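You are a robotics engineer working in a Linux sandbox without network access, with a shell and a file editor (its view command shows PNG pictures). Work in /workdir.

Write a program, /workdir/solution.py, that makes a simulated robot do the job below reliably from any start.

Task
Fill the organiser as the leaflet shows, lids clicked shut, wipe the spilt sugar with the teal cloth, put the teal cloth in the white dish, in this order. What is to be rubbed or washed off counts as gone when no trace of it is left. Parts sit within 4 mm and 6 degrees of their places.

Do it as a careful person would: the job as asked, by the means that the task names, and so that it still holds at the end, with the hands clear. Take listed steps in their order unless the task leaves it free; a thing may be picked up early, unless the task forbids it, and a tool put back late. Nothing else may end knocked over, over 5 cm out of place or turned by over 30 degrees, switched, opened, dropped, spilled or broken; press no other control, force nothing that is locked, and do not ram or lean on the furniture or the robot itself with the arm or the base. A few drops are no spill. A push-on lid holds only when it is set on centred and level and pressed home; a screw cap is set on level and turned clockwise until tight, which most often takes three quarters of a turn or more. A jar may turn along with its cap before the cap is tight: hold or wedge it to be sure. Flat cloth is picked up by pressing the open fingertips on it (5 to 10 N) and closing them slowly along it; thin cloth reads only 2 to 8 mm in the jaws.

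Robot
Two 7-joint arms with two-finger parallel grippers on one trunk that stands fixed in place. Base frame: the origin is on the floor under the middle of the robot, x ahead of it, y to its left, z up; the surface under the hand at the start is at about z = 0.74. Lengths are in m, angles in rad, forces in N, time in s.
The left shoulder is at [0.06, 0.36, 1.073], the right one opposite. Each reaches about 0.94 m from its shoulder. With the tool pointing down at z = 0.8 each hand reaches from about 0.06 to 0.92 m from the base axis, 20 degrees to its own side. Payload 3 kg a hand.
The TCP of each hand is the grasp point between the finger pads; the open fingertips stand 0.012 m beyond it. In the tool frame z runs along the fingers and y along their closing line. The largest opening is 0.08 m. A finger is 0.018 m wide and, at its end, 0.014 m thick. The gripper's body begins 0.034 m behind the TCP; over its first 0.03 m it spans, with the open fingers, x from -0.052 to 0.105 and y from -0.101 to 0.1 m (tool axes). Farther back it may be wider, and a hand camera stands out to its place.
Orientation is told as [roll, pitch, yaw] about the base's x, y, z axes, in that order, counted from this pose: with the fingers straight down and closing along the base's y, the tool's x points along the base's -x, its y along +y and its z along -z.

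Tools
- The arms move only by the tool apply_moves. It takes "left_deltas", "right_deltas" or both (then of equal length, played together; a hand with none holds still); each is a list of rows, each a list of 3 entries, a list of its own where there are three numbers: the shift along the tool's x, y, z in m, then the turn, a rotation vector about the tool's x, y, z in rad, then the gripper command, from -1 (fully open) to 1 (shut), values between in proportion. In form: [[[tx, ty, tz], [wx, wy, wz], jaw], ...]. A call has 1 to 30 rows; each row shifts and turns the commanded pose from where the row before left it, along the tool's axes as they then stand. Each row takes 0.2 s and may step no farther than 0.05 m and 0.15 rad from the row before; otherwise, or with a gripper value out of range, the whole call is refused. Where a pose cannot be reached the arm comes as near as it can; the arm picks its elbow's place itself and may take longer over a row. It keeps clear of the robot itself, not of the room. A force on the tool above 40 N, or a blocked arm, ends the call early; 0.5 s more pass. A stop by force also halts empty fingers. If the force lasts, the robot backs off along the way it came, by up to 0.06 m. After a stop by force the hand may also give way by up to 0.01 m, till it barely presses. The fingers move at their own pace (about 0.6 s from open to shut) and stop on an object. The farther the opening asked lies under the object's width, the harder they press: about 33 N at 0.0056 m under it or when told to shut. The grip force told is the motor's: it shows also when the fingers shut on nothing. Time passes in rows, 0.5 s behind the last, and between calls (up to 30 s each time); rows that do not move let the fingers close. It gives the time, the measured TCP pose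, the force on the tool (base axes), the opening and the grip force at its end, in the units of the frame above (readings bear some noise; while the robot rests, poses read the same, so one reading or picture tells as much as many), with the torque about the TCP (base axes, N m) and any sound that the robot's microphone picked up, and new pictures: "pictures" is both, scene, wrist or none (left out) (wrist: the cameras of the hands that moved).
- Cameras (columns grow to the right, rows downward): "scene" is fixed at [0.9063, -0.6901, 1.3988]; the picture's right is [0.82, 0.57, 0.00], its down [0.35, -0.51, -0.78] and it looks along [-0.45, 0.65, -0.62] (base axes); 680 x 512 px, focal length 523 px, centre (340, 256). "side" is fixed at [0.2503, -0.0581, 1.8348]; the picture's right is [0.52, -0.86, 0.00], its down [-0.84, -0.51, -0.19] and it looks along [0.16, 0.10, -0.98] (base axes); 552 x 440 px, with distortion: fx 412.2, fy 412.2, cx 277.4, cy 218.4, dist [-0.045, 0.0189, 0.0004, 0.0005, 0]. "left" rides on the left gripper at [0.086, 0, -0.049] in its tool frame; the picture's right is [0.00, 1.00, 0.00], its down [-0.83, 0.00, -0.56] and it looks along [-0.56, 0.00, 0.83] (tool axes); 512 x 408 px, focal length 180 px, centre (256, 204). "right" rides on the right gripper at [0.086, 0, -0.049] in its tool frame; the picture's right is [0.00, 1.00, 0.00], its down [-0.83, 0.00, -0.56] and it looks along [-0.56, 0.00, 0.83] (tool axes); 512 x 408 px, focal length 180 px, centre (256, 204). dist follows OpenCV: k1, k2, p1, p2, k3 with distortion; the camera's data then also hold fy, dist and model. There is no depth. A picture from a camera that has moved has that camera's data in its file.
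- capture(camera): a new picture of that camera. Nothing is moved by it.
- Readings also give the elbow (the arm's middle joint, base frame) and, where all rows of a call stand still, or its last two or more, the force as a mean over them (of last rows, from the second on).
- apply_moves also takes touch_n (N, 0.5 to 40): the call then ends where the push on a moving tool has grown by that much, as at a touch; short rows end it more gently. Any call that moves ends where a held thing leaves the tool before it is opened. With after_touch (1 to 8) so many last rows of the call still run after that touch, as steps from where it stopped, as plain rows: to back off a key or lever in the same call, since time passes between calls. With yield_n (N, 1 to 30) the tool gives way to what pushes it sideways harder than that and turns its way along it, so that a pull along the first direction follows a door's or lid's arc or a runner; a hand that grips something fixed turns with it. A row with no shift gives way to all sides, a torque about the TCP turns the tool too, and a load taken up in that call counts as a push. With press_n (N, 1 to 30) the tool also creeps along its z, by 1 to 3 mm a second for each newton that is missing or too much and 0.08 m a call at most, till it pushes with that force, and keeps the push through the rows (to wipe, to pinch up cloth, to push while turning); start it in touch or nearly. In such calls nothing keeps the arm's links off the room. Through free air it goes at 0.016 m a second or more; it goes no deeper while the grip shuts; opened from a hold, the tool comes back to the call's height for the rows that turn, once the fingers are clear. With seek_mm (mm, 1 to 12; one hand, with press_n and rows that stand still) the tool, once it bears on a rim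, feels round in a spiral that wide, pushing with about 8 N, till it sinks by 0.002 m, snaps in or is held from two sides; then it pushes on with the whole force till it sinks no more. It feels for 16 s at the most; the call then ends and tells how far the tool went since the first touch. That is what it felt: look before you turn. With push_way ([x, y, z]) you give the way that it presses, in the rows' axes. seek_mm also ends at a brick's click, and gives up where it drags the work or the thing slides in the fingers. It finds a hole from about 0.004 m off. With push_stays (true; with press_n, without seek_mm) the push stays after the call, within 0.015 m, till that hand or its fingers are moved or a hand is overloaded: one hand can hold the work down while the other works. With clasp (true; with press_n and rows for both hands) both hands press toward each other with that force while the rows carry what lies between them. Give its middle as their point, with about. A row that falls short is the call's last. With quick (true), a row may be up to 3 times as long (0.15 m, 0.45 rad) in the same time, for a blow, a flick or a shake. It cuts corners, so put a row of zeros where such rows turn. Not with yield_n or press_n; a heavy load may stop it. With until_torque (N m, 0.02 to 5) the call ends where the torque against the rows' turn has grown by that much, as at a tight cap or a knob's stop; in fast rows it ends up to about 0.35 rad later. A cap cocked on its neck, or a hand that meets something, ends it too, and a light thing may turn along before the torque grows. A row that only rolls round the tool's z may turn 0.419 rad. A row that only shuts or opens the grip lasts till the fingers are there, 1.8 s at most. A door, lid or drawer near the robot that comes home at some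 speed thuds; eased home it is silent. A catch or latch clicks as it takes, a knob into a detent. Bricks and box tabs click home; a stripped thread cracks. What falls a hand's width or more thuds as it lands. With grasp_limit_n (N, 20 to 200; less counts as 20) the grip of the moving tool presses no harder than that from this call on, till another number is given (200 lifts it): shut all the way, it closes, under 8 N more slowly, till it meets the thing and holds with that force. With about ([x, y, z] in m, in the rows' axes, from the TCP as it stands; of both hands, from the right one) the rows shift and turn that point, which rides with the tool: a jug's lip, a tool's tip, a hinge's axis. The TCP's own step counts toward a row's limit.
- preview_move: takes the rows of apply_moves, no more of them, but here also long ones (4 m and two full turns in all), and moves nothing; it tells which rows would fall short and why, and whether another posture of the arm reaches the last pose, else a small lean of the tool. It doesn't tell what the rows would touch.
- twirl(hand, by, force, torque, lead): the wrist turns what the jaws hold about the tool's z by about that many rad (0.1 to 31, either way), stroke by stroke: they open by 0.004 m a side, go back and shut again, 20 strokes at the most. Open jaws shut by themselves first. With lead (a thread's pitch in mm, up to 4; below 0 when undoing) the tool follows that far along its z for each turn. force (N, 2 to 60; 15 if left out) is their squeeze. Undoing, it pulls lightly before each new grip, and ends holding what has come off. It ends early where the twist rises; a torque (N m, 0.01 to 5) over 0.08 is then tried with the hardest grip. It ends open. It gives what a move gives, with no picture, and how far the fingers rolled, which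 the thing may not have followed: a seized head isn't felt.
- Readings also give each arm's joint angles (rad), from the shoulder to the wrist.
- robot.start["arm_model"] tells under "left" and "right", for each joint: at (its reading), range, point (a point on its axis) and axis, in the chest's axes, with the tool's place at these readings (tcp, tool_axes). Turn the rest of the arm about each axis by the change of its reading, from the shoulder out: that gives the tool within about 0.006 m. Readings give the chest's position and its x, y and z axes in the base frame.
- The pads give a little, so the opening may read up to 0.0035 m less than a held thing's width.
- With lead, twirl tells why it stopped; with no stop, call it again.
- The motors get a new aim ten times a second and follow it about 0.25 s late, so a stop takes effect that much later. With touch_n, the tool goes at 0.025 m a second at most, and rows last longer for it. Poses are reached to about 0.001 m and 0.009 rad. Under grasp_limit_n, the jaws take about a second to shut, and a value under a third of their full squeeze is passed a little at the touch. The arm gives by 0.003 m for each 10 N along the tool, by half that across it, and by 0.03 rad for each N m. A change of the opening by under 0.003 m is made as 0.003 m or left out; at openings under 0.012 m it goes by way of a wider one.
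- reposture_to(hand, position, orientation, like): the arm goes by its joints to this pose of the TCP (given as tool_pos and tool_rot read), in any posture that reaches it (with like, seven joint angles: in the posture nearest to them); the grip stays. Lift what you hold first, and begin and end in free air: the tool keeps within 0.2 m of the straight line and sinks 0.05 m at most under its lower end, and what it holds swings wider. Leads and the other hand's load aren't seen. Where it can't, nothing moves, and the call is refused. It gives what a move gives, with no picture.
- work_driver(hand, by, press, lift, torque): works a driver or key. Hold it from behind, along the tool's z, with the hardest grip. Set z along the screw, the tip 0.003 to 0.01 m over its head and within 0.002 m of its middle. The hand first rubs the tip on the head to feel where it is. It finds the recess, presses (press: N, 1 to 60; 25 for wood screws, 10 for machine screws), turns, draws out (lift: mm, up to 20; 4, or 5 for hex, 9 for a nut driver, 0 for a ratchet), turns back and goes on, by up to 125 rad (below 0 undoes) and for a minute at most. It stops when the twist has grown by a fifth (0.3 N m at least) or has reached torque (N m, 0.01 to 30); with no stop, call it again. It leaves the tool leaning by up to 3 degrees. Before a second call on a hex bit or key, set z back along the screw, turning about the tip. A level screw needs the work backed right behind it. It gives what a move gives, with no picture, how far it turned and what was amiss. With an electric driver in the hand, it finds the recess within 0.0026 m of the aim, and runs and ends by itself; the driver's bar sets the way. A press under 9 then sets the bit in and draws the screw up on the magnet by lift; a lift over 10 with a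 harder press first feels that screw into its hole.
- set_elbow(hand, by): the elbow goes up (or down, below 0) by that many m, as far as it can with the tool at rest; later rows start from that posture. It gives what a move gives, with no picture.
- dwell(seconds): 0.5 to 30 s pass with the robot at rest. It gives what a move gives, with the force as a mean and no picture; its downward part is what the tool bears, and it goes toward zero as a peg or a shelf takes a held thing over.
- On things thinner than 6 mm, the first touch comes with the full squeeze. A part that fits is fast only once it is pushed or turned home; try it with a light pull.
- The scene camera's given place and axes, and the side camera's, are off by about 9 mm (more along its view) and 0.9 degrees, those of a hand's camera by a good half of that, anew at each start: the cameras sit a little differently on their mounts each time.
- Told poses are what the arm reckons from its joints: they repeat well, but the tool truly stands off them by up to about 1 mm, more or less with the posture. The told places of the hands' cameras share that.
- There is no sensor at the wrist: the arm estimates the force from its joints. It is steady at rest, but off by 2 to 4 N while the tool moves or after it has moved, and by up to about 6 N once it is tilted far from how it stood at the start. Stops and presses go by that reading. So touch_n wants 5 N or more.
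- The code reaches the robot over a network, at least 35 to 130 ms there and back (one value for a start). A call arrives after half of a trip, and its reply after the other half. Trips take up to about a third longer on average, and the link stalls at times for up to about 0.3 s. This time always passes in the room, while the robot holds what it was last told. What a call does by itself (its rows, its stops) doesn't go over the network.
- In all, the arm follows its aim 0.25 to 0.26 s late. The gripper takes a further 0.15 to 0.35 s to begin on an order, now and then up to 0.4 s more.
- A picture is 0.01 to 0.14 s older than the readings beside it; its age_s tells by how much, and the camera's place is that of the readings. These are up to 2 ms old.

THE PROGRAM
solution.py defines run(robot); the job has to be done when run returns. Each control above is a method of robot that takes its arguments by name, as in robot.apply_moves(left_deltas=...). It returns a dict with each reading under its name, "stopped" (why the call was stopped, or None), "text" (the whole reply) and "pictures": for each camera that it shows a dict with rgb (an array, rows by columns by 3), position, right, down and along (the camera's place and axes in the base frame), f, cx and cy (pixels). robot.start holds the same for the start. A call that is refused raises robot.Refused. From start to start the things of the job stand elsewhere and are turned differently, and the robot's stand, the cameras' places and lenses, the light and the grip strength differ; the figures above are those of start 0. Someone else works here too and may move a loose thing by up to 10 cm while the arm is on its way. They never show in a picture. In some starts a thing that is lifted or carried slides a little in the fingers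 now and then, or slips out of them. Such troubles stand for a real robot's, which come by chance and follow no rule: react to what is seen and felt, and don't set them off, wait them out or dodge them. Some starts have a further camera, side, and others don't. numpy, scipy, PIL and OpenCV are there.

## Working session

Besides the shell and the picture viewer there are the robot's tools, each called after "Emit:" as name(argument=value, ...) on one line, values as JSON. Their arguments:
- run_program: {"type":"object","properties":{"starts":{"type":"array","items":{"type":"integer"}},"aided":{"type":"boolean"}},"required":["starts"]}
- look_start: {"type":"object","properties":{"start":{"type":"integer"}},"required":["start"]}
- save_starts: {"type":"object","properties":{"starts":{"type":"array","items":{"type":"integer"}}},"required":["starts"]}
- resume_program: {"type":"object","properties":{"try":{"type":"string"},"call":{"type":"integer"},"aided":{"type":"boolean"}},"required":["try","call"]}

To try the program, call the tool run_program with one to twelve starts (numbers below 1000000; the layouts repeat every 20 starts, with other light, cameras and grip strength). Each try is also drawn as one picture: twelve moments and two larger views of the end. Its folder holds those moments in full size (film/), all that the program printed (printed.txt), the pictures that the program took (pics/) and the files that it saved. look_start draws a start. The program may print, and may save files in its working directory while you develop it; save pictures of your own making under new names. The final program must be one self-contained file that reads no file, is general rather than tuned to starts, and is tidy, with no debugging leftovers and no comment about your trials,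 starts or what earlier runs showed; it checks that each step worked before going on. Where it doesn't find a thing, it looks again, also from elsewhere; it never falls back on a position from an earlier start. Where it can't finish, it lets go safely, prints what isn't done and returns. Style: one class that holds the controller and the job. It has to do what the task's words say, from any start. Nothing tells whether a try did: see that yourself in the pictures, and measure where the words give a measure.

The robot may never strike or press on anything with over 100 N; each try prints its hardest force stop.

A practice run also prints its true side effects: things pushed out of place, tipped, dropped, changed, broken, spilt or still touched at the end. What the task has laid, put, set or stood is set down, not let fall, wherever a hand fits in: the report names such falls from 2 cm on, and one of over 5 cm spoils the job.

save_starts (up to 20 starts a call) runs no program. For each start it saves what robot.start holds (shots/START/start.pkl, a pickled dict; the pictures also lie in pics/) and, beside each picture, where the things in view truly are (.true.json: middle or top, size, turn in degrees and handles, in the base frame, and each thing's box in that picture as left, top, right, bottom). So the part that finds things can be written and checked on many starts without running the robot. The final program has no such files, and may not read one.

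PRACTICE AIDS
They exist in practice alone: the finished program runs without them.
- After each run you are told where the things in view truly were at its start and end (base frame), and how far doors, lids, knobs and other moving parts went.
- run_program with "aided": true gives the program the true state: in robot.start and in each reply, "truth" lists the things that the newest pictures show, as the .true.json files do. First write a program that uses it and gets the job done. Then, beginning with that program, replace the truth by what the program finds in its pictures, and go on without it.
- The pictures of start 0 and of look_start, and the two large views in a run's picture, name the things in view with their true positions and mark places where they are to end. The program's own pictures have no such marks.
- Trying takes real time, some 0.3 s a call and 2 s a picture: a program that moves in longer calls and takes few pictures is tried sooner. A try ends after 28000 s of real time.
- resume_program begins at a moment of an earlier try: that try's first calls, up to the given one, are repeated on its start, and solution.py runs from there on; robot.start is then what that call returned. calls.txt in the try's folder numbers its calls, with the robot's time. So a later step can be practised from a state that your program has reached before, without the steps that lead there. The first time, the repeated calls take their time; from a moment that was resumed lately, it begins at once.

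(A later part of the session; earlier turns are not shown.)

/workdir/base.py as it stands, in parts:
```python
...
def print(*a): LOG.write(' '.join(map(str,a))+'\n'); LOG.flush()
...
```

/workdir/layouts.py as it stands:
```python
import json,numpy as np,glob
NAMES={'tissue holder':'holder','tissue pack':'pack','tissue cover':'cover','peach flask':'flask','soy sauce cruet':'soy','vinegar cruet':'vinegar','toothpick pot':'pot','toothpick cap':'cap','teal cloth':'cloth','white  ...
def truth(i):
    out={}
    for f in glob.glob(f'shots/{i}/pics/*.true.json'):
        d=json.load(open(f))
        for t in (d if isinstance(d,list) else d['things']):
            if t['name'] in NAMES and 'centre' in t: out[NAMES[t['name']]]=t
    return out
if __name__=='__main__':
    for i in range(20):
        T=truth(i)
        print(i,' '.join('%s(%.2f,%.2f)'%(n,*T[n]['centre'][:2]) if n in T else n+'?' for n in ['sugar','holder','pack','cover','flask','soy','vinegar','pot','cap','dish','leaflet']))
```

Emit:
run_program(starts=[152,137,140,145,150,143])

```text
start 152: the program ran to its end; ended at 548 s after 300 calls; force stops 0; side effects: none; picture: runs/050_start152/film.png
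truly, at the start (base frame, m): tissue holder middle [0.792, 0.26, 0.755], turned 92.0 degrees; tissue pack middle [0.459, 0.079, 0.763], turned -76.0 degrees; peach flask middle [0.467, -0.044, 0.8], turned -146.0 degrees; soy sauce cruet middle [0.695, -0.164, 0.783], turned -39.0 degrees; vinegar cruet middle [0.397, -0.195, 0.783], turned -135.0 degrees; toothpick pot middle [0.559, -0.138, 0.77], turned 20.0 degrees; tissue cover middle [0.589, 0.34, 0.762], turned -78.0 degrees; toothpick cap middle [0.473, -0.182, 0.752], turned -87.0 degrees; teal cloth middle [0.428, 0.341, 0.745], its own corners [[0.374, 0.393, 0.741], [0.371, 0.387, 0.744], [0.371, 0.386, 0.746], [0.379, 0.391, 0.749]], 28% lying open; spilt sugar middle [0.445, 0.0, 0.74], turned 90.0 degrees; white dish top [0.519, -0.341, 0.743], turned 103.0 degrees; white dish middle [0.519, -0.341, 0.748], turned -77.0 degrees
truly, at the end (base frame, m): tissue holder middle [0.655, 0.069, 0.761], turned 90.0 degrees; tissue pack middle [0.655, 0.068, 0.773], turned -91.0 degrees; peach flask middle [0.655, -0.053, 0.806], turned -146.0 degrees; soy sauce cruet middle [0.58, 0.103, 0.789], turned -39.0 degrees; vinegar cruet middle [0.58, 0.025, 0.789], turned -135.0 degrees; toothpick pot middle [0.581, -0.052, 0.777], turned 20.0 degrees; tissue cover middle [0.655, 0.069, 0.784], turned -90.0 degrees; toothpick cap middle [0.581, -0.052, 0.802], turned -21.0 degrees; teal cloth middle [0.52, -0.352, 0.76], its own corners [[0.521, -0.301, 0.745], [0.543, -0.297, 0.746], [0.541, -0.294, 0.75], [0.545, -0.299, 0.75]], 19% lying open; spilt sugar middle [0.445, 0.0, 0.74], turned 90.0 degrees; white dish top [0.519, -0.341, 0.743], turned 103.0 degrees

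start 137: the program ran to its end; ended at 470 s after 276 calls; force stops 0; side effects: none; picture: runs/050_start137/film.png
truly, at the start (base frame, m): tissue holder middle [0.741, 0.302, 0.755], turned -142.0 degrees; tissue pack middle [0.533, 0.252, 0.763], turned 179.0 degrees; peach flask middle [0.381, 0.214, 0.8], turned -67.0 degrees; soy sauce cruet middle [0.496, -0.027, 0.783], turned 41.0 degrees; vinegar cruet middle [0.436, -0.177, 0.783], turned -143.0 degrees; toothpick pot middle [0.515, -0.157, 0.77], turned -170.0 degrees; tissue cover middle [0.555, 0.368, 0.762], turned -105.0 degrees; toothpick cap middle [0.626, -0.116, 0.752], turned 92.0 degrees; teal cloth middle [0.428, 0.391, 0.745], its own corners [[0.374, 0.443, 0.741], [0.371, 0.437, 0.744], [0.371, 0.436, 0.746], [0.379, 0.441, 0.749]], 28% lying open; spilt sugar middle [0.445, 0.05, 0.74], turned 90.0 degrees; white dish top [0.529, -0.335, 0.743], turned -81.0 degrees; leaflet middle [0.821, -0.023, 0.873], turned -91.0 degrees; white dish middle [0.529, -0.335, 0.748], turned 99.0 degrees
truly, at the end (base frame, m): tissue holder middle [0.655, 0.118, 0.761], turned -90.0 degrees; tissue pack middle [0.655, 0.118, 0.773], turned -90.0 degrees; peach flask middle [0.654, -0.003, 0.806], turned -68.0 degrees; soy sauce cruet middle [0.58, 0.153, 0.789], turned 41.0 degrees; vinegar cruet middle [0.58, 0.075, 0.789], turned -143.0 degrees; toothpick pot middle [0.581, -0.003, 0.776], turned -170.0 degrees; tissue cover middle [0.655, 0.118, 0.784], turned -90.0 degrees; toothpick cap middle [0.581, -0.003, 0.802], turned 95.0 degrees; teal cloth middle [0.538, -0.338, 0.762], its own corners [[0.525, -0.28, 0.745], [0.521, -0.281, 0.747], [0.518, -0.28,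 0.751], [0.522, -0.281, 0.752]], 19% lying open; spilt sugar middle [0.445, 0.05, 0.74], turned 90.0 degrees; white dish top [0.529, -0.335, 0.743], turned -81.0 degrees; brush comb middle [0.51, -0.765, 0.751], turned -90.0 degrees; wheel axle middle [0.42, -0.83, 0.749], turned -87.0 degrees

start 140: the program ran to its end; ended at 470 s after 271 calls; force stops 0; side effects: none; picture: runs/050_start140/film.png
truly, at the start (base frame, m): tissue holder middle [0.395, 0.191, 0.755], turned 170.0 degrees; tissue pack middle [0.327, 0.037, 0.763], turned 86.0 degrees; peach flask middle [0.59, -0.14, 0.8], turned -136.0 degrees; soy sauce cruet middle [0.375, -0.175, 0.783], turned -163.0 degrees; vinegar cruet middle [0.395, -0.026, 0.783], turned -53.0 degrees; toothpick pot middle [0.398, -0.328, 0.77], turned -118.0 degrees; tissue cover middle [0.623, 0.268, 0.762], turned 151.0 degrees; toothpick cap middle [0.302, -0.17, 0.752], turned -11.0 degrees; teal cloth middle [0.378, 0.341, 0.745], its own corners [[0.324, 0.393, 0.741], [0.321, 0.387, 0.744], [0.321, 0.386, 0.746], [0.329, 0.391, 0.749]], 28% lying open; spilt sugar middle [0.395, 0.0, 0.74], turned 90.0 degrees; white dish top [0.542, -0.348, 0.743], turned 88.0 degrees; leaflet middle [0.855, -0.086, 0.873], turned -95.0 degrees; white dish middle [0.542, -0.348, 0.748], turned -92.0 degrees
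truly, at the end (base frame, m): tissue holder middle [0.605, 0.068, 0.761], turned 90.0 degrees; tissue pack middle [0.604, 0.067, 0.773], turned 89.0 degrees; peach flask middle [0.604, -0.053, 0.806], turned -136.0 degrees; soy sauce cruet middle [0.529, 0.103, 0.789], turned -163.0 degrees; vinegar cruet middle [0.529, 0.026, 0.789], turned -53.0 degrees; toothpick pot middle [0.53, -0.053, 0.777], turned -48.0 degrees; tissue cover middle [0.605, 0.068, 0.784], turned 90.0 degrees; toothpick cap middle [0.53, -0.053, 0.802], turned -31.0 degrees; teal cloth middle [0.551, -0.356, 0.758], its own corners [[0.56, -0.296, 0.745], [0.55, -0.296, 0.748], [0.546, -0.291, 0.751], [0.553, -0.293, 0.752]], 23% lying open; spilt sugar middle [0.395, 0.0, 0.74], turned 90.0 degrees; white dish top [0.542, -0.348, 0.743], turned 88.0 degrees; brush comb middle [0.46, -0.815, 0.751], turned -90.0 degrees

start 145: the program ran to its end; ended at 617 s after 331 calls; force stops 0; side effects: none; picture: runs/050_start145/film.png
truly, at the start (base frame, m): tissue holder middle [0.828, 0.364, 0.755], turned -167.0 degrees; tissue pack middle [0.63, 0.187, 0.763], turned -105.0 degrees; peach flask middle [0.773, 0.214, 0.8], turned -60.0 degrees; soy sauce cruet middle [0.482, -0.012, 0.783], turned 171.0 degrees; vinegar cruet middle [0.524, -0.111, 0.783], turned -88.0 degrees; toothpick pot middle [0.732, -0.37, 0.77], turned 47.0 degrees; tissue cover middle [0.463, 0.114, 0.762], turned 90.0 degrees; toothpick cap middle [0.452, -0.17, 0.752], turned -152.0 degrees; teal cloth middle [0.528, 0.341, 0.745], its own corners [[0.474, 0.393, 0.741], [0.471, 0.387, 0.744], [0.471, 0.386, 0.746], [0.479, 0.391, 0.749]], 28% lying open; spilt sugar middle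 [0.545, 0.0, 0.74], turned 90.0 degrees; white dish top [0.669, -0.199, 0.743], turned -98.0 degrees; white dish middle [0.669, -0.199, 0.748], turned 82.0 degrees
truly, at the end (base frame, m): tissue holder middle [0.755, 0.068, 0.761], turned -90.0 degrees; tissue pack middle [0.755, 0.067, 0.773], turned -90.0 degrees; peach flask middle [0.754, -0.054, 0.806], turned -58.0 degrees; soy sauce cruet middle [0.68, 0.104, 0.789], turned -62.0 degrees; vinegar cruet middle [0.68, 0.024, 0.789], turned -88.0 degrees; toothpick pot middle [0.68, -0.052, 0.777], turned 15.0 degrees; tissue cover middle [0.755, 0.068, 0.784], turned 90.0 degrees; toothpick cap middle [0.68, -0.052, 0.802], turned -102.0 degrees; teal cloth middle [0.671, -0.204, 0.754], its own corners [[0.682, -0.133, 0.746], [0.672, -0.137, 0.748], [0.669, -0.136, 0.75], [0.676, -0.14, 0.752]], 26% lying open; spilt sugar middle [0.545, 0.0, 0.74], turned 90.0 degrees; white dish top [0.669, -0.199, 0.743], turned -98.0 degrees

start 150: the program ran to its end; ended at 529 s after 280 calls; force stops 0; side effects: none; picture: runs/050_start150/film.png
truly, at the start (base frame, m): tissue holder middle [0.592, 0.346, 0.755], turned 142.0 degrees; tissue pack middle [0.332, 0.044, 0.763], turned -24.0 degrees; peach flask middle [0.416, -0.165, 0.8], turned 97.0 degrees; soy sauce cruet middle [0.501, -0.12, 0.783], turned 150.0 degrees; vinegar cruet middle [0.262, -0.046, 0.783], turned 57.0 degrees; toothpick pot middle [0.297, -0.13, 0.77], turned 87.0 degrees; tissue cover middle [0.396, 0.184, 0.762], turned -76.0 degrees; toothpick cap middle [0.317, -0.324, 0.752], turned -111.0 degrees; teal cloth middle [0.328, 0.341, 0.745], its own corners [[0.274, 0.393, 0.741], [0.271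, 0.387, 0.744], [0.271, 0.386, 0.746], [0.279, 0.391, 0.749]], 28% lying open; spilt sugar middle [0.345, 0.0, 0.74], turned 90.0 degrees; white dish top [0.473, -0.367, 0.743], turned -10.0 degrees; leaflet middle [0.701, -0.001, 0.873], turned -96.0 degrees; white dish middle [0.473, -0.367, 0.748], turned 170.0 degrees
truly, at the end (base frame, m): tissue holder middle [0.554, 0.069, 0.761], turned 90.0 degrees; tissue pack middle [0.555, 0.069, 0.773], turned 90.0 degrees; peach flask middle [0.555, -0.052, 0.806], turned 96.0 degrees; soy sauce cruet middle [0.48, 0.103, 0.789], turned 151.0 degrees; vinegar cruet middle [0.481, 0.025, 0.789], turned 57.0 degrees; toothpick pot middle [0.48, -0.053, 0.777], turned 76.0 degrees; tissue cover middle [0.554, 0.069, 0.784], turned -90.0 degrees; toothpick cap middle [0.48, -0.053, 0.802], turned 9.0 degrees; teal cloth middle [0.474, -0.37, 0.755], its own corners [[0.462, -0.441, 0.745], [0.465, -0.435, 0.748], [0.468, -0.435, 0.75], [0.458, -0.426, 0.752]], 24% lying open; spilt sugar middle [0.345, 0.0, 0.74], turned 90.0 degrees; white dish top [0.473, -0.367, 0.743], turned -10.0 degrees; brush comb middle [0.41, -0.815, 0.751], turned -90.0 degrees; white dish middle [0.473, -0.367, 0.748], turned 170.0 degrees

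start 143: the program ran to its end; ended at 677 s after 354 calls; force stops 0; side effects: none; picture: runs/050_start143/film.png
truly, at the start (base frame, m): tissue holder middle [0.577, 0.107, 0.755], turned 6.0 degrees; tissue pack middle [0.395, 0.049, 0.763], turned -65.0 degrees; peach flask middle [0.408, -0.137, 0.8], turned -153.0 degrees; soy sauce cruet middle [0.54, -0.263, 0.783], turned 137.0 degrees; vinegar cruet middle [0.435, -0.273, 0.783], turned -103.0 degrees; toothpick pot middle [0.303, -0.35, 0.77], turned 57.0 degrees; tissue cover middle [0.579, 0.21, 0.762], turned -165.0 degrees; toothpick cap middle [0.316, -0.253, 0.752], turned -118.0 degrees; teal cloth middle [0.328, 0.241, 0.745], its own corners [[0.274, 0.293, 0.741], [0.272, 0.287, 0.744], [0.271, 0.285, 0.746], [0.279, 0.291, 0.749]], 28% lying open; spilt sugar middle [0.345, -0.1, 0.74], turned 90.0 degrees; white dish top [0.479, -0.417, 0.743], turned 81.0 degrees; leaflet middle [0.793, -0.011, 0.873], turned -90.0 degrees; white dish middle [0.479, -0.417, 0.748], turned -99.0 degrees
truly, at the end (base frame, m): tissue holder middle [0.555, -0.033, 0.761], turned 90.0 degrees; tissue pack middle [0.555, -0.033, 0.773], turned -91.0 degrees; peach flask middle [0.555, -0.153, 0.806], turned -153.0 degrees; soy sauce cruet middle [0.48, 0.004, 0.789], turned 137.0 degrees; vinegar cruet middle [0.479, -0.076, 0.789], turned -101.0 degrees; toothpick pot middle [0.48, -0.154, 0.777], turned -79.0 degrees; tissue cover middle [0.555, -0.033, 0.784], turned -90.0 degrees; toothpick cap middle [0.48, -0.154, 0.802], turned -129.0 degrees; teal cloth middle [0.473, -0.413, 0.763], its own corners [[0.432, -0.383, 0.745], [0.428, -0.386, 0.746], [0.429, -0.376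, 0.751], [0.439, -0.368, 0.756]], 17% lying open; spilt sugar middle [0.345, -0.1, 0.74], turned 90.0 degrees; white dish top [0.479, -0.417, 0.743], turned 81.0 degrees; white dish middle [0.479, -0.417, 0.748], turned -99.0 degrees
```

```bash
cd /workdir; grep -c dwell runs/050_*/calls.txt; cat runs/050_*/printed.txt | wc -c; cmp solution.py tmp/final_v3.py && echo same
```

```text
runs/050_start137/calls.txt:0
runs/050_start140/calls.txt:0
runs/050_start143/calls.txt:2
runs/050_start145/calls.txt:2
runs/050_start150/calls.txt:0
runs/050_start152/calls.txt:0
0
same
```

Emit:
run_program(starts=[134,135,141,144,146,151])

```text
start 134: the program ran to its end; ended at 549 s after 300 calls; force stops 0; side effects: none; picture: runs/051_start134/film.png
truly, at the start (base frame, m): tissue holder middle [0.693, 0.265, 0.755], turned 5.0 degrees; tissue pack middle [0.573, 0.189, 0.763], turned 81.0 degrees; peach flask middle [0.463, -0.137, 0.8], turned 103.0 degrees; soy sauce cruet middle [0.719, -0.22, 0.783], turned -29.0 degrees; vinegar cruet middle [0.506, 0.012, 0.783], turned 114.0 degrees; toothpick pot middle [0.398, -0.444, 0.77], turned -126.0 degrees; tissue cover middle [0.69, 0.133, 0.762], turned 39.0 degrees; toothpick cap middle [0.434, -0.297, 0.752], turned 129.0 degrees; teal cloth middle [0.428, 0.241, 0.745], its own corners [[0.374, 0.293, 0.741], [0.371, 0.287, 0.744], [0.371, 0.286, 0.746], [0.379, 0.291, 0.749]], 28% lying open; spilt sugar middle [0.445, -0.1, 0.74], turned 90.0 degrees; white dish top [0.569, -0.46, 0.743], turned 112.0 degrees; white dish middle [0.569, -0.46, 0.748], turned -68.0 degrees; leaflet middle [0.893, -0.084, 0.873], turned -86.0 degrees
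truly, at the end (base frame, m): tissue holder middle [0.654, -0.032, 0.761], turned -90.0 degrees; tissue pack middle [0.654, -0.032, 0.773], turned 90.0 degrees; peach flask middle [0.654, -0.153, 0.806], turned 123.0 degrees; soy sauce cruet middle [0.581, 0.004, 0.789], turned -29.0 degrees; vinegar cruet middle [0.58, -0.074, 0.789], turned 114.0 degrees; toothpick pot middle [0.581, -0.153, 0.777], turned -35.0 degrees; tissue cover middle [0.654, -0.032, 0.784], turned 90.0 degrees; toothpick cap middle [0.581, -0.153, 0.802], turned -151.0 degrees; teal cloth middle [0.563, -0.457, 0.764], its own corners [[0.511, -0.448, 0.745], [0.511, -0.456, 0.747], [0.505, -0.45, 0.754], [0.511, -0.442, 0.755]], 16% lying open; spilt sugar middle [0.445, -0.1, 0.74], turned 90.0 degrees; white dish top [0.569, -0.46, 0.743], turned 112.0 degrees; white dish middle [0.569, -0.46, 0.748], turned -68.0 degrees

start 135: the program ran to its end; ended at 590 s after 322 calls; force stops 0; side effects: none; picture: runs/051_start135/film.png
truly, at the start (base frame, m): tissue holder middle [0.811, 0.26, 0.755], turned 86.0 degrees; tissue pack middle [0.498, 0.177, 0.763], turned 127.0 degrees; peach flask middle [0.527, -0.193, 0.8], turned -157.0 degrees; soy sauce cruet middle [0.612, -0.039, 0.783], turned 22.0 degrees; vinegar cruet middle [0.443, -0.13, 0.783], turned -37.0 degrees; toothpick pot middle [0.556, 0.037, 0.77], turned 43.0 degrees; tissue cover middle [0.62, 0.246, 0.762], turned -113.0 degrees; toothpick cap middle [0.503, -0.276, 0.752], turned 43.0 degrees; teal cloth middle [0.528, 0.391, 0.745], its own corners [[0.474, 0.443, 0.741], [0.471, 0.437, 0.744], [0.471, 0.436, 0.746], [0.479, 0.441, 0.749]], 28% lying open; spilt sugar middle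 [0.545, 0.05, 0.74], turned 90.0 degrees; white dish top [0.736, -0.281, 0.743], turned 106.0 degrees; white dish middle [0.736, -0.281, 0.748], turned -74.0 degrees
truly, at the end (base frame, m): tissue holder middle [0.755, 0.118, 0.761], turned 90.0 degrees; tissue pack middle [0.755, 0.119, 0.773], turned 90.0 degrees; peach flask middle [0.755, -0.004, 0.806], turned -127.0 degrees; soy sauce cruet middle [0.681, 0.153, 0.789], turned 22.0 degrees; vinegar cruet middle [0.68, 0.074, 0.789], turned -37.0 degrees; toothpick pot middle [0.679, -0.003, 0.777], turned 34.0 degrees; tissue cover middle [0.755, 0.118, 0.784], turned -90.0 degrees; toothpick cap middle [0.679, -0.003, 0.802], turned -172.0 degrees; teal cloth middle [0.733, -0.282, 0.763], its own corners [[0.693, -0.316, 0.745], [0.696, -0.322, 0.746], [0.679, -0.312, 0.751], [0.678, -0.306, 0.756]], 18% lying open; spilt sugar middle [0.545, 0.05, 0.74], turned 90.0 degrees; white dish top [0.736, -0.281, 0.743], turned 106.0 degrees

start 141: the program ran to its end; ended at 694 s after 343 calls; force stops 0; side effects: none; picture: runs/051_start141/film.png
truly, at the start (base frame, m): tissue holder middle [0.741, 0.265, 0.755], turned -33.0 degrees; tissue pack middle [0.517, -0.146, 0.763], turned 110.0 degrees; peach flask middle [0.517, 0.069, 0.8], turned 98.0 degrees; soy sauce cruet middle [0.468, -0.514, 0.783], turned 83.0 degrees; vinegar cruet middle [0.635, -0.26, 0.783], turned 96.0 degrees; toothpick pot middle [0.541, -0.404, 0.77], turned -152.0 degrees; tissue cover middle [0.616, 0.125, 0.762], turned -94.0 degrees; toothpick cap middle [0.439, -0.162, 0.752], turned 25.0 degrees; teal cloth middle [0.478, 0.241, 0.745], its own corners [[0.424, 0.293, 0.741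], [0.422, 0.287, 0.744], [0.421, 0.285, 0.746], [0.429, 0.291, 0.749]], 28% lying open; spilt sugar middle [0.495, -0.1, 0.74], turned 90.0 degrees; white dish top [0.678, -0.415, 0.743], turned 87.0 degrees; white dish middle [0.678, -0.415, 0.748], turned -93.0 degrees; leaflet middle [0.909, -0.12, 0.873], turned -98.0 degrees
truly, at the end (base frame, m): tissue holder middle [0.705, -0.031, 0.761], turned -90.0 degrees; tissue pack middle [0.705, -0.031, 0.773], turned 91.0 degrees; peach flask middle [0.704, -0.152, 0.806], turned 103.0 degrees; soy sauce cruet middle [0.631, 0.003, 0.789], turned 103.0 degrees; vinegar cruet middle [0.63, -0.075, 0.789], turned -97.0 degrees; toothpick pot middle [0.631, -0.153, 0.777], turned 158.0 degrees; tissue cover middle [0.705, -0.031, 0.784], turned -90.0 degrees; toothpick cap middle [0.631, -0.153, 0.802], turned -15.0 degrees; teal cloth middle [0.681, -0.42, 0.762], its own corners [[0.634, -0.446, 0.747], [0.631, -0.443, 0.747], [0.627, -0.441, 0.746], [0.629, -0.435, 0.747]], 18% lying open; spilt sugar middle [0.495, -0.1, 0.74], turned 90.0 degrees; white dish top [0.678, -0.415, 0.743], turned 87.0 degrees

start 144: the program ran to its end; ended at 719 s after 355 calls; force stops 0; side effects: none; picture: runs/051_start144/film.png
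truly, at the start (base frame, m): tissue holder middle [0.764, 0.077, 0.755], turned 94.0 degrees; tissue pack middle [0.463, 0.064, 0.763], turned 30.0 degrees; peach flask middle [0.456, -0.143, 0.8], turned 171.0 degrees; soy sauce cruet middle [0.428, -0.304, 0.783], turned -5.0 degrees; vinegar cruet middle [0.437, -0.059, 0.783], turned -16.0 degrees; toothpick pot middle [0.479, -0.47, 0.77], turned -23.0 degrees; tissue cover middle [0.634, 0.262, 0.762], turned -8.0 degrees; toothpick cap middle [0.552, -0.329, 0.752], turned -21.0 degrees; teal cloth middle [0.428, 0.241, 0.745], its own corners [[0.374, 0.293, 0.741], [0.371, 0.287, 0.744], [0.371, 0.286, 0.746], [0.379, 0.291, 0.749]], 28% lying open; spilt sugar middle [0.445, -0.1, 0.74], turned 90.0 degrees; white dish top [0.708, -0.378, 0.743], turned 84.0 degrees; white dish middle [0.708, -0.378, 0.748], turned -96.0 degrees
truly, at the end (base frame, m): tissue holder middle [0.655, -0.032, 0.761], turned 90.0 degrees; tissue pack middle [0.655, -0.031, 0.773], turned 90.0 degrees; peach flask middle [0.654, -0.153, 0.806], turned 171.0 degrees; soy sauce cruet middle [0.579, 0.004, 0.789], turned -5.0 degrees; vinegar cruet middle [0.58, -0.074, 0.789], turned -17.0 degrees; toothpick pot middle [0.58, -0.152, 0.777], turned -122.0 degrees; tissue cover middle [0.655, -0.032, 0.784], turned -90.0 degrees; toothpick cap middle [0.58, -0.152, 0.802], turned 49.0 degrees; teal cloth middle [0.703, -0.377, 0.761], its own corners [[0.655, -0.396, 0.745], [0.658, -0.404, 0.746], [0.643, -0.381, 0.745], [0.644, -0.371, 0.749]], 19% lying open; spilt sugar middle [0.445, -0.1, 0.74], turned 90.0 degrees; white dish top [0.708, -0.378, 0.743], turned 84.0 degrees

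start 146: the program ran to its end; ended at 508 s after 280 calls; force stops 0; side effects: none; picture: runs/051_start146/film.png
truly, at the start (base frame, m): tissue holder middle [0.8, 0.067, 0.755], turned -28.0 degrees; tissue pack middle [0.579, -0.055, 0.763], turned 26.0 degrees; peach flask middle [0.553, -0.427, 0.8], turned -62.0 degrees; soy sauce cruet middle [0.6, 0.029, 0.783], turned 105.0 degrees; vinegar cruet middle [0.59, -0.349, 0.783], turned -105.0 degrees; toothpick pot middle [0.495, -0.555, 0.77], turned -143.0 degrees; tissue cover middle [0.65, 0.162, 0.762], turned -87.0 degrees; toothpick cap middle [0.53, -0.147, 0.752], turned 131.0 degrees; teal cloth middle [0.528, 0.191, 0.745], its own corners [[0.474, 0.243, 0.741], [0.471, 0.237, 0.744], [0.471, 0.236, 0.746], [0.479, 0.241, 0.749]], 28% lying open; spilt sugar middle [0.545, -0.15, 0.74], turned 90.0 degrees; white dish top [0.762, -0.44, 0.743], turned 79.0 degrees; white dish middle [0.762, -0.44, 0.748], turned -101.0 degrees
truly, at the end (base frame, m): tissue holder middle [0.755, -0.082, 0.761], turned -90.0 degrees; tissue pack middle [0.756, -0.083, 0.773], turned 91.0 degrees; peach flask middle [0.754, -0.203, 0.806], turned -62.0 degrees; soy sauce cruet middle [0.68, -0.046, 0.789], turned 105.0 degrees; vinegar cruet middle [0.681, -0.125, 0.789], turned -85.0 degrees; toothpick pot middle [0.68, -0.202, 0.777], turned 177.0 degrees; tissue cover middle [0.755, -0.082, 0.784], turned -90.0 degrees; toothpick cap middle [0.68, -0.202, 0.802], turned -172.0 degrees; teal cloth middle [0.758, -0.433, 0.755], its own corners [[0.695, -0.411, 0.746], [0.693, -0.424, 0.747], [0.692, -0.424, 0.749], [0.696, -0.415, 0.752]], 25% lying open; spilt sugar middle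 [0.545, -0.15, 0.74], turned 90.0 degrees; white dish top [0.762, -0.44, 0.743], turned 79.0 degrees

start 151: the program ran to its end; ended at 542 s after 297 calls; force stops 0; side effects: none; picture: runs/051_start151/film.png
truly, at the start (base frame, m): tissue holder middle [0.731, 0.144, 0.755], turned 47.0 degrees; tissue pack middle [0.462, 0.071, 0.763], turned 108.0 degrees; peach flask middle [0.536, -0.178, 0.8], turned -124.0 degrees; soy sauce cruet middle [0.568, -0.001, 0.783], turned 53.0 degrees; vinegar cruet middle [0.632, -0.231, 0.783], turned -63.0 degrees; toothpick pot middle [0.482, -0.328, 0.77], turned 79.0 degrees; tissue cover middle [0.681, 0.339, 0.762], turned -69.0 degrees; toothpick cap middle [0.41, -0.2, 0.752], turned -45.0 degrees; teal cloth middle [0.478, 0.241, 0.745], its own corners [[0.424, 0.293, 0.741], [0.422, 0.287, 0.744], [0.421, 0.285, 0.746], [0.429, 0.291, 0.749]], 28% lying open; spilt sugar middle [0.495, -0.1, 0.74], turned 90.0 degrees; white dish top [0.663, -0.462, 0.743], turned 98.0 degrees; white dish middle [0.663, -0.462, 0.748], turned -82.0 degrees; leaflet middle [0.958, 0.006, 0.873], turned -88.0 degrees
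truly, at the end (base frame, m): tissue holder middle [0.705, -0.032, 0.761], turned 90.0 degrees; tissue pack middle [0.705, -0.032, 0.773], turned 90.0 degrees; peach flask middle [0.704, -0.152, 0.806], turned -124.0 degrees; soy sauce cruet middle [0.63, 0.004, 0.789], turned 53.0 degrees; vinegar cruet middle [0.629, -0.075, 0.789], turned -63.0 degrees; toothpick pot middle [0.631, -0.153, 0.777], turned 140.0 degrees; tissue cover middle [0.705, -0.032, 0.784], turned -90.0 degrees; toothpick cap middle [0.631, -0.153, 0.802], turned -85.0 degrees; teal cloth middle [0.658, -0.461, 0.762], its own corners [[0.617, -0.483, 0.745], [0.612, -0.489, 0.746], [0.603, -0.489, 0.748], [0.605, -0.477, 0.745]], 18% lying open; spilt sugar middle [0.495, -0.1, 0.74], turned 90.0 degrees; white dish top [0.663, -0.462, 0.743], turned 98.0 degrees
```

```bash
cd /workdir && cmp solution.py tmp/final_v3.py && echo same; grep -c dwell runs/050_*/calls.txt runs/051_*/calls.txt; cat tmp/sugf.py; for d in runs/050_* runs/051_*; do echo $d $(wc -c < $d/printed.txt); done
```

```text
same
runs/050_start137/calls.txt:0
runs/050_start140/calls.txt:0
runs/050_start143/calls.txt:2
runs/050_start145/calls.txt:2
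runs/050_start150/calls.txt:0
runs/050_start152/calls.txt:0
runs/051_start134/calls.txt:0
runs/051_start135/calls.txt:0
runs/051_start141/calls.txt:1
runs/051_start144/calls.txt:1
runs/051_start146/calls.txt:0
runs/051_start151/calls.txt:0
# sugf.py RUNPAT : before/after enhanced top views of the sugar's place, from pics/ only
import sys,glob,json,re,numpy as np,cv2
sys.path.insert(0,'.')
from layouts import truth
rows=[]
def top(f,c,half=0.10,res=0.001):
    j=json.load(open(f[:-4]+'.json')); im=cv2.imread(f)[...,::-1].astype(np.float32)
    a=np.arange(-half,half,res); X,Y=np.meshgrid(c[0]-a,c[1]-a,indexing='ij')
    P=np.stack([X,Y,np.full_like(X,0.74)],-1)-j['position']; z=P@j['along']
    u=(P@j['right'])/z*j['f']+j['cx']; v=(P@j['down'])/z*j['f']+j['cy']
    o=cv2.remap(im,np.float32(u),np.float32(v),cv2.INTER_LINEAR)
    r=o[...,2]/(o[...,0]+10); m=np.median(r[60:140,60:140][o[60:140,60:140,0]>30]) if (o[60:140,60:140,0]>30).any() else .2
    return np.uint8(np.clip((r-min(m,.4)+0.12)*500,0,255))
for pat in sys.argv[1:]:
  for d in sorted(glob.glob(f'runs/{pat}*')):
    s=int(d.split('start')[1]); c=np.array(truth(s%20)['sugar']['centre'])
    F=sorted(glob.glob(d+'/pics/*.png'),key=lambda f:int(f.split('/')[-1].split('_')[0])); F=[f for f in F if 'left' in f or 'right' in f]
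    pos=np.array([json.load(open(f[:-4]+'.json'))['position'] for f in F])
    near=(np.linalg.norm(pos[:,:2]-c[:2],axis=1)<0.24)
    D=lambda a,b:np.linalg.norm(pos[a]-pos[b])
    trip=[i for i in range(len(F)-2) if near[i:i+3].all() and abs(D(i,i+2)-0.1)<0.006 and abs(D(i,i+1)-0.074)<0.006 and abs(D(i+1,i+2)-0.074)<0.006]
    i=trip[-1]
    k=trip[0]
    before=min(range(max(0,k-9),k-6),key=lambda n:np.linalg.norm(pos[n]-c))
    print(d,[F[t].split('/')[-1] for t in trip],F[before].split('/')[-1])
    col=np.vstack([top(F[n],c) for n in (before,i,i+1,i+2)])
    cv2.putText(col,str(s),(2,14),0,0.5,255,1); rows.append(col)
cv2.imwrite('tmp/a.png',np.hstack(rows))
runs/050_start137 0
runs/050_start140 0
runs/050_start143 0
runs/050_start145 0
runs/050_start150 0
runs/050_start152 0
runs/051_start134 0
runs/051_start135 0
runs/051_start141 0
runs/051_start144 0
runs/051_start146 0
runs/051_start151 0
```

```bash
cd /workdir && python tmp/sugf.py 050 && cp tmp/a.png tmp/sug050.png && python tmp/sugf.py 051 && cp tmp/a.png tmp/sug051.png; ls runs/051_* | head -40
```

```text
runs/050_start137 ['284_left.png'] 249_left.png
runs/050_start140 ['290_left.png'] 260_left.png
runs/050_start143 ['349_left.png'] 320_left.png
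runs/050_start145 ['352_left.png'] 316_right.png
runs/050_start150 ['299_left.png'] 262_right.png
runs/050_start152 ['312_left.png'] 274_right.png
runs/051_start134 ['291_left.png'] 256_right.png
runs/051_start135 ['315_left.png'] 278_right.png
runs/051_start141 ['340_left.png'] 303_right.png
runs/051_start144 ['352_left.png'] 317_right.png
runs/051_start146 ['301_right.png'] 268_right.png
runs/051_start151 ['289_left.png'] 258_left.png
runs/051_start134:
calls.txt
film
film.png
pics
printed.txt
solution.py

runs/051_start135:
calls.txt
film
film.png
pics
printed.txt
solution.py

runs/051_start141:
calls.txt
film
film.png
pics
printed.txt
solution.py

runs/051_start144:
calls.txt
film
film.png
pics
printed.txt
solution.py

runs/051_start146:
calls.txt
film
film.png
pics
printed.txt
solution.py
```

View /workdir/tmp/sug050.png

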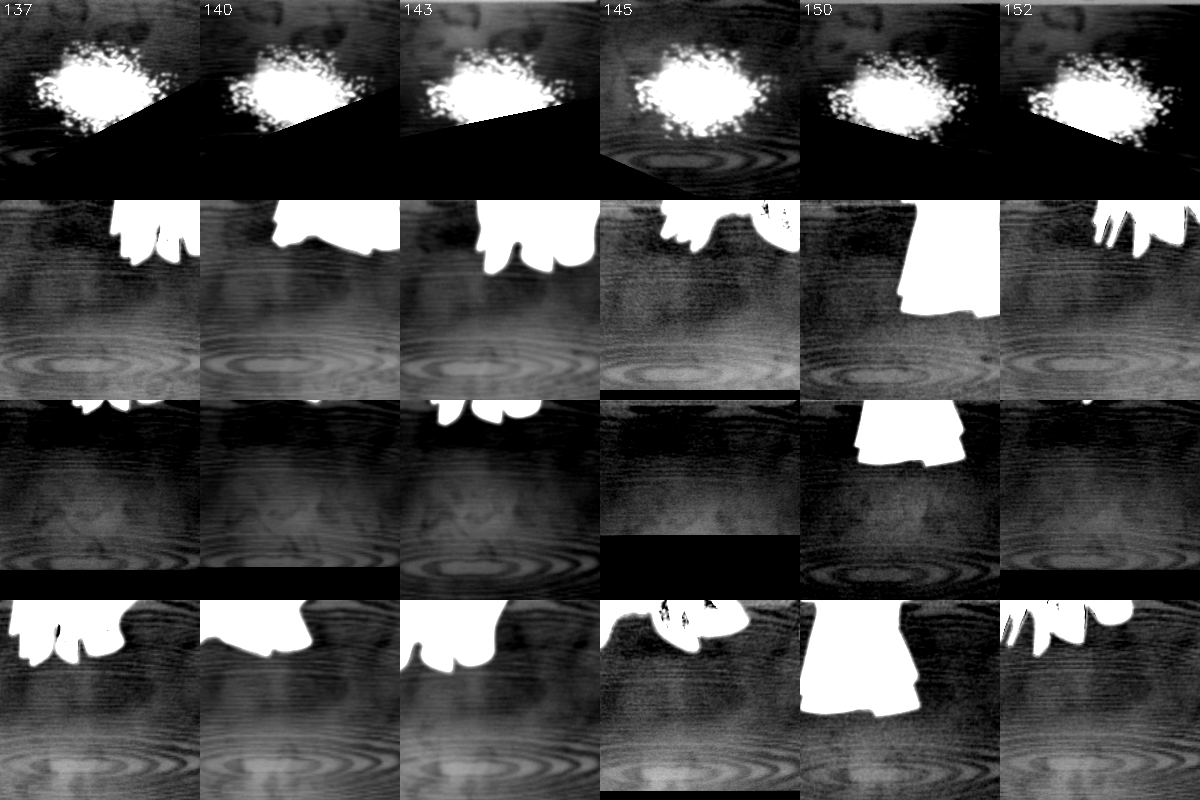

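View /workdir/tmp/sug051.png

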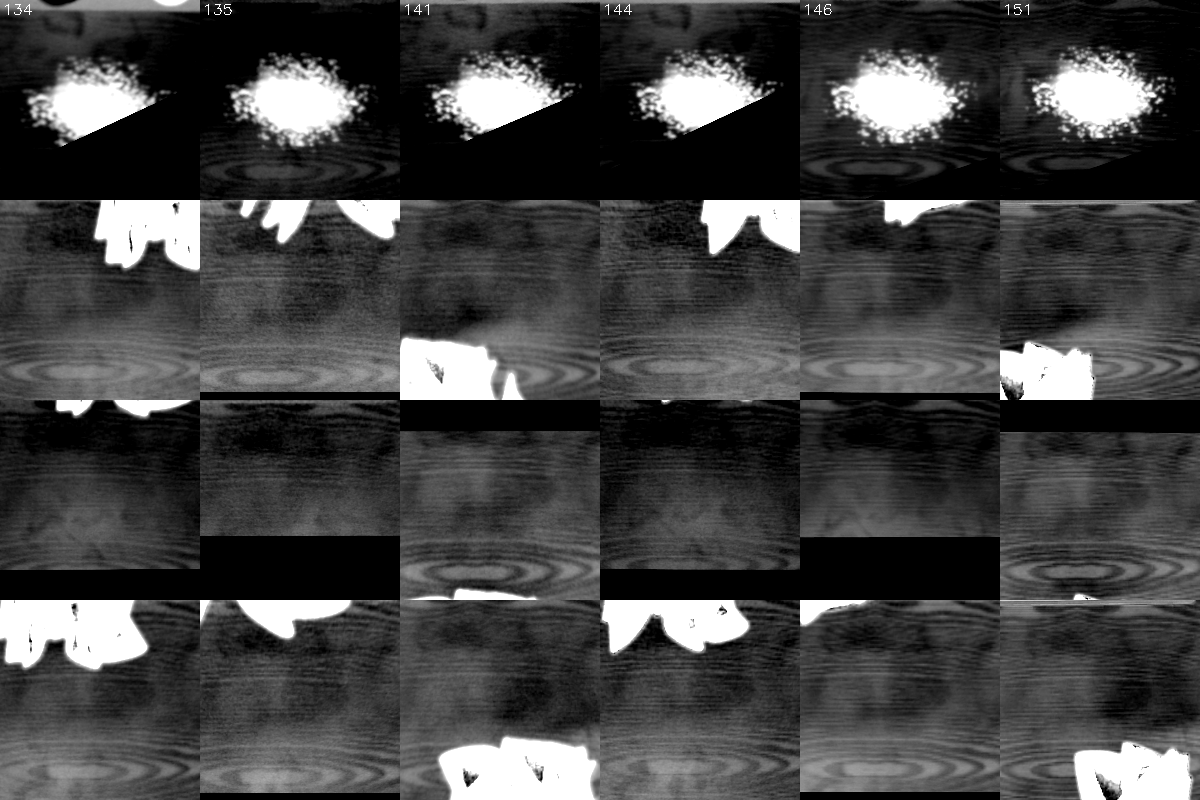

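```bash
cd /workdir && ls runs/051_start141/film; for d in runs/050_start143 runs/050_start145 runs/051_start141 runs/051_start144; do echo == $d; grep -n -B2 -A1 dwell $d/calls.txt | cut -c1-260; done; for d in runs/050_* runs/051_*; do cmp $d/solution.py solution.py && echo -n "ok "; done; echo; for d in runs/050_* runs/051_*; do echo $d clicks $(grep -ci click $d/calls.txt) thud $(grep -ci thud $d/calls.txt); done
```

```text
00_0s.png
01_31s.png
02_58s.png
03_88s.png
04_123s.png
05_159s.png
06_216s.png
07_276s.png
08_357s.png
09_453s.png
10_568s.png
11_694s.png
== runs/050_start143
55-55 122.5 s preview_move
56-56 124.1 s apply_moves
57:57 126.2 s dwell
58-58 128.5 s apply_moves
--
191-191 367.3 s preview_move
192-192 369.7 s apply_moves
193:193 371.8 s dwell
194-194 373.8 s apply_moves
== runs/050_start145
133-133 255.3 s preview_move
134-134 256.9 s apply_moves
135:135 259.1 s dwell
136-136 260.5 s apply_moves
--
173-173 324.8 s preview_move
174-174 327.2 s apply_moves
175:175 329.3 s dwell
176-176 331.6 s apply_moves
== runs/051_start141
164-164 315.0 s preview_move
165-165 316.6 s apply_moves
166:166 318.8 s dwell
167-167 321.0 s apply_moves
== runs/051_start144
196-196 366.9 s preview_move
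197-197 371.3 s apply_moves
198:198 373.4 s dwell
199-199 375.8 s apply_moves
ok ok ok ok ok ok ok ok ok ok ok ok 
runs/050_start137 clicks 0 thud 0
runs/050_start140 clicks 0 thud 0
runs/050_start143 clicks 0 thud 0
runs/050_start145 clicks 0 thud 0
runs/050_start150 clicks 0 thud 0
runs/050_start152 clicks 0 thud 0
runs/051_start134 clicks 0 thud 0
runs/051_start135 clicks 0 thud 0
runs/051_start141 clicks 0 thud 0
runs/051_start144 clicks 0 thud 0
runs/051_start146 clicks 0 thud 0
runs/051_start151 clicks 0 thud 0
```

```bash
cd /workdir && python - <<'E'
import glob,cv2,numpy as np
t=[]
for d in sorted(glob.glob('runs/050_*')+glob.glob('runs/051_*')):
    F=sorted(glob.glob(d+'/film/*.png'))
    im=cv2.imread(F[-1]); print(d,F[-1].split('/')[-1],im.shape)
    im=cv2.resize(im,(500,376),interpolation=cv2.INTER_AREA)
    cv2.putText(im,d.split('start')[1],(5,25),0,0.8,(0,255,255),2); t.append(im)
cv2.imwrite('tmp/ends.png',np.vstack([np.hstack(t[i:i+4]) for i in range(0,12,4)]))
E
```

```text
runs/050_start137 11_470s.png (400, 640, 3)
runs/050_start140 11_470s.png (400, 640, 3)
runs/050_start143 11_677s.png (400, 640, 3)
runs/050_start145 11_617s.png (400, 640, 3)
runs/050_start150 11_529s.png (400, 640, 3)
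runs/050_start152 11_548s.png (400, 640, 3)
runs/051_start134 11_549s.png (400, 640, 3)
runs/051_start135 11_590s.png (400, 640, 3)
runs/051_start141 11_694s.png (400, 640, 3)
runs/051_start144 11_719s.png (400, 640, 3)
runs/051_start146 11_508s.png (400, 640, 3)
runs/051_start151 11_542s.png (400, 640, 3)
```

View /workdir/tmp/ends.png

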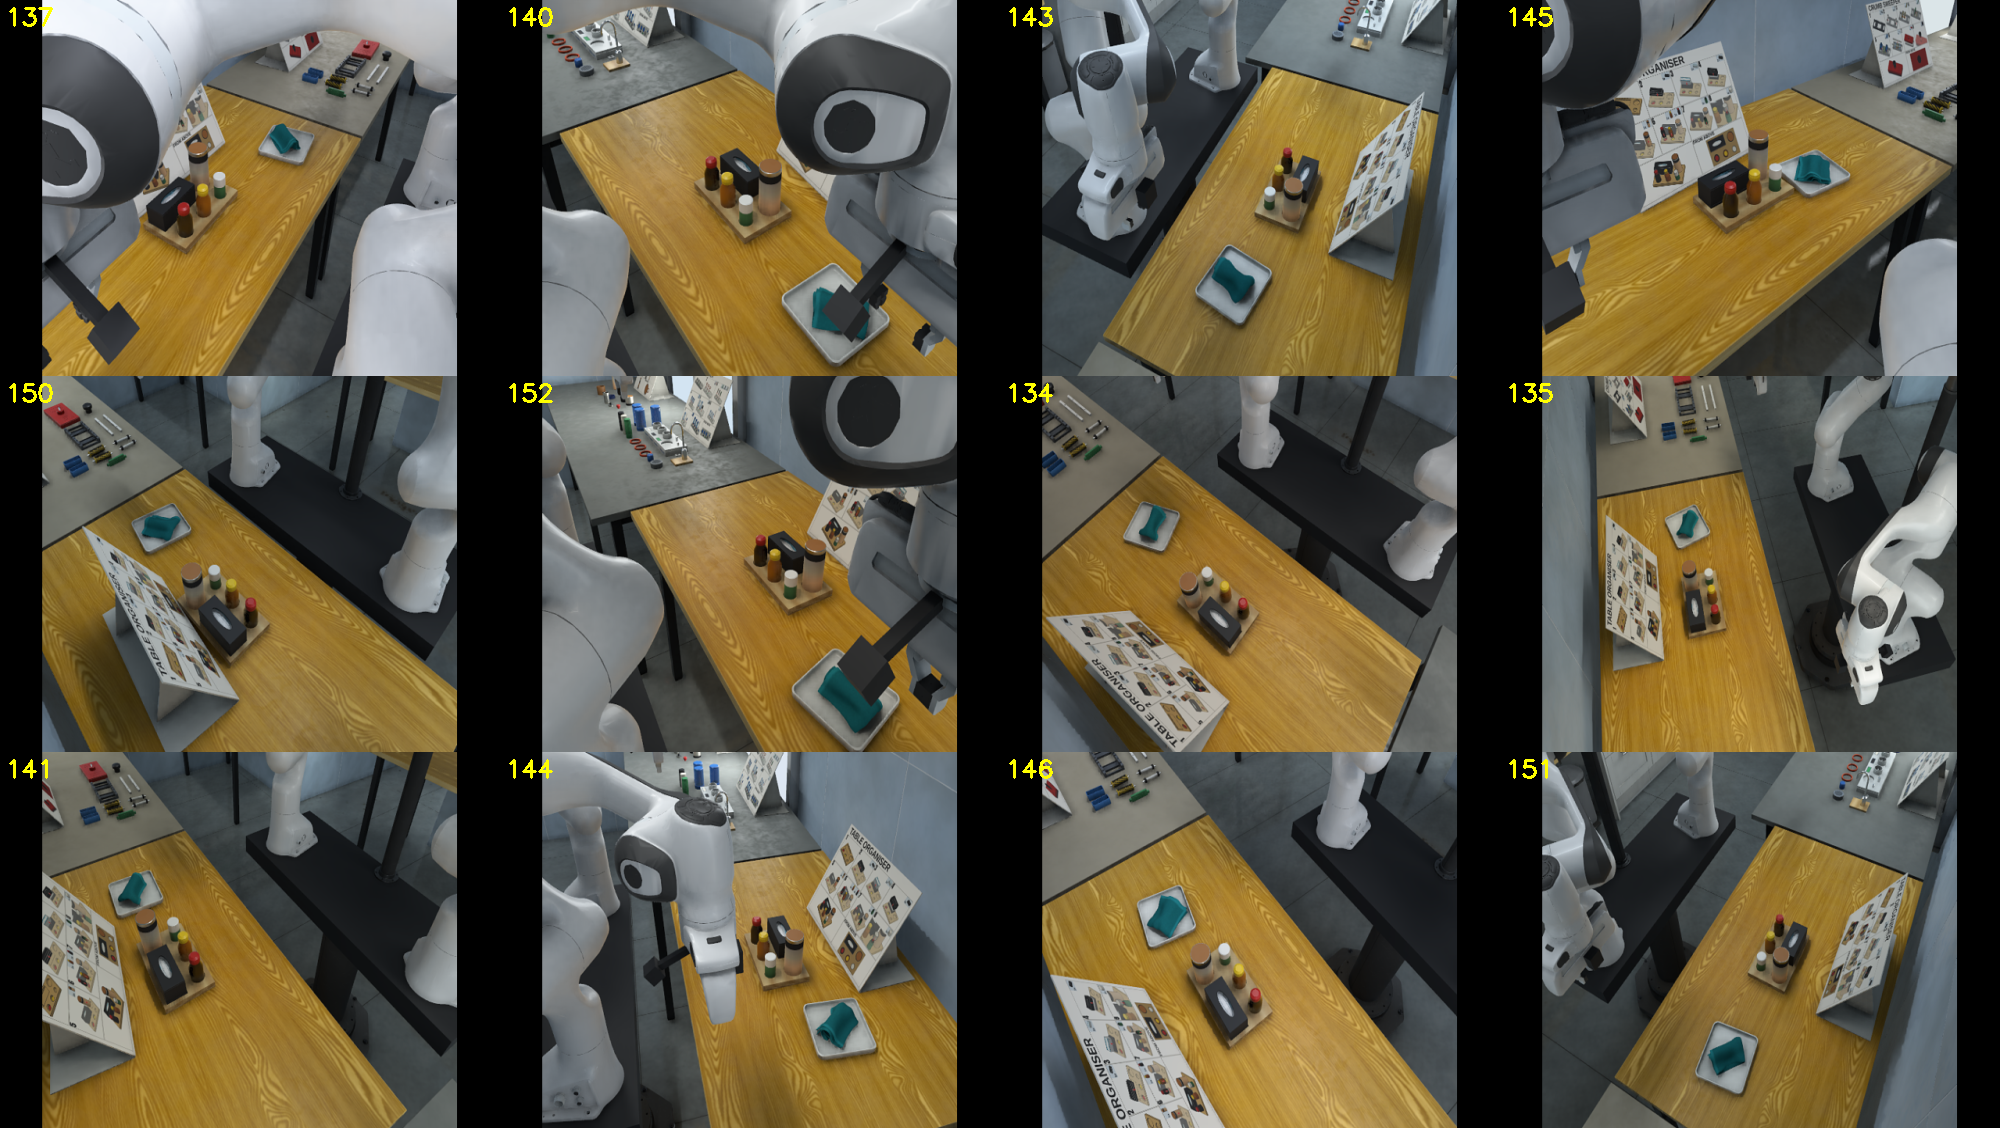

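```bash
cd /workdir && grep -n -B14 -A8 'dwell' solution.py; grep -n 'open(\|imread\|imwrite\|pickle\|truth' solution.py; python -c "import ast;ast.parse(open('solution.py').read());print('parses')"
```

```text
1792-        slack = resting_slack(name, scene[look], 0.002)
1793-        centred, moved = (refit([view], look, scene, np.multiply(slack, (along, 1, 1, 1, 1, 1)),
1794-                                (7, 4, 3, 2, 2), pose_of(yaw=heading(view.tool)))
1795-                          for along in (0, 1))
1796-        scene[look] = moved[1] if moved[0] > 1.3 * centred[0] else centred[1]
1797-        score, seen = refit([view], look, scene, IN_HAND, (3, 2, 2), view.tool)
1798-        self.held = SimpleNamespace(
1799-            name=name, shape=look, hold=plan.hold, width=self.width(), score=score,
1800-            pose=inverse(view.tool) @ scene[look], seen=inverse(view.tool) @ seen)
1801-        return True
1802-
1803-    def still_holding(self):
1804-        """Whether the load is still in the hand; if not, the hand rises clear of it."""
1805-        if "left the tool" in self.reading["text"]:
1806:            self.note(self.robot.dwell(seconds=1.5))
1807-        if self.held and self.width() < 0.4 * self.held.width:
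1808-            name, self.held = self.held.name, None
1809-            self.scene[name] = pose_of((*self.tool()[:2, 3], TABLE))
1810-            self.rise_clear()
1811-        return self.held is not None
1812-
1813-    def measure_hold(self, view, gain):
1814-        """Follow a part that has slid in the fingers, or swung, if that fits better by the gain.
parses
```

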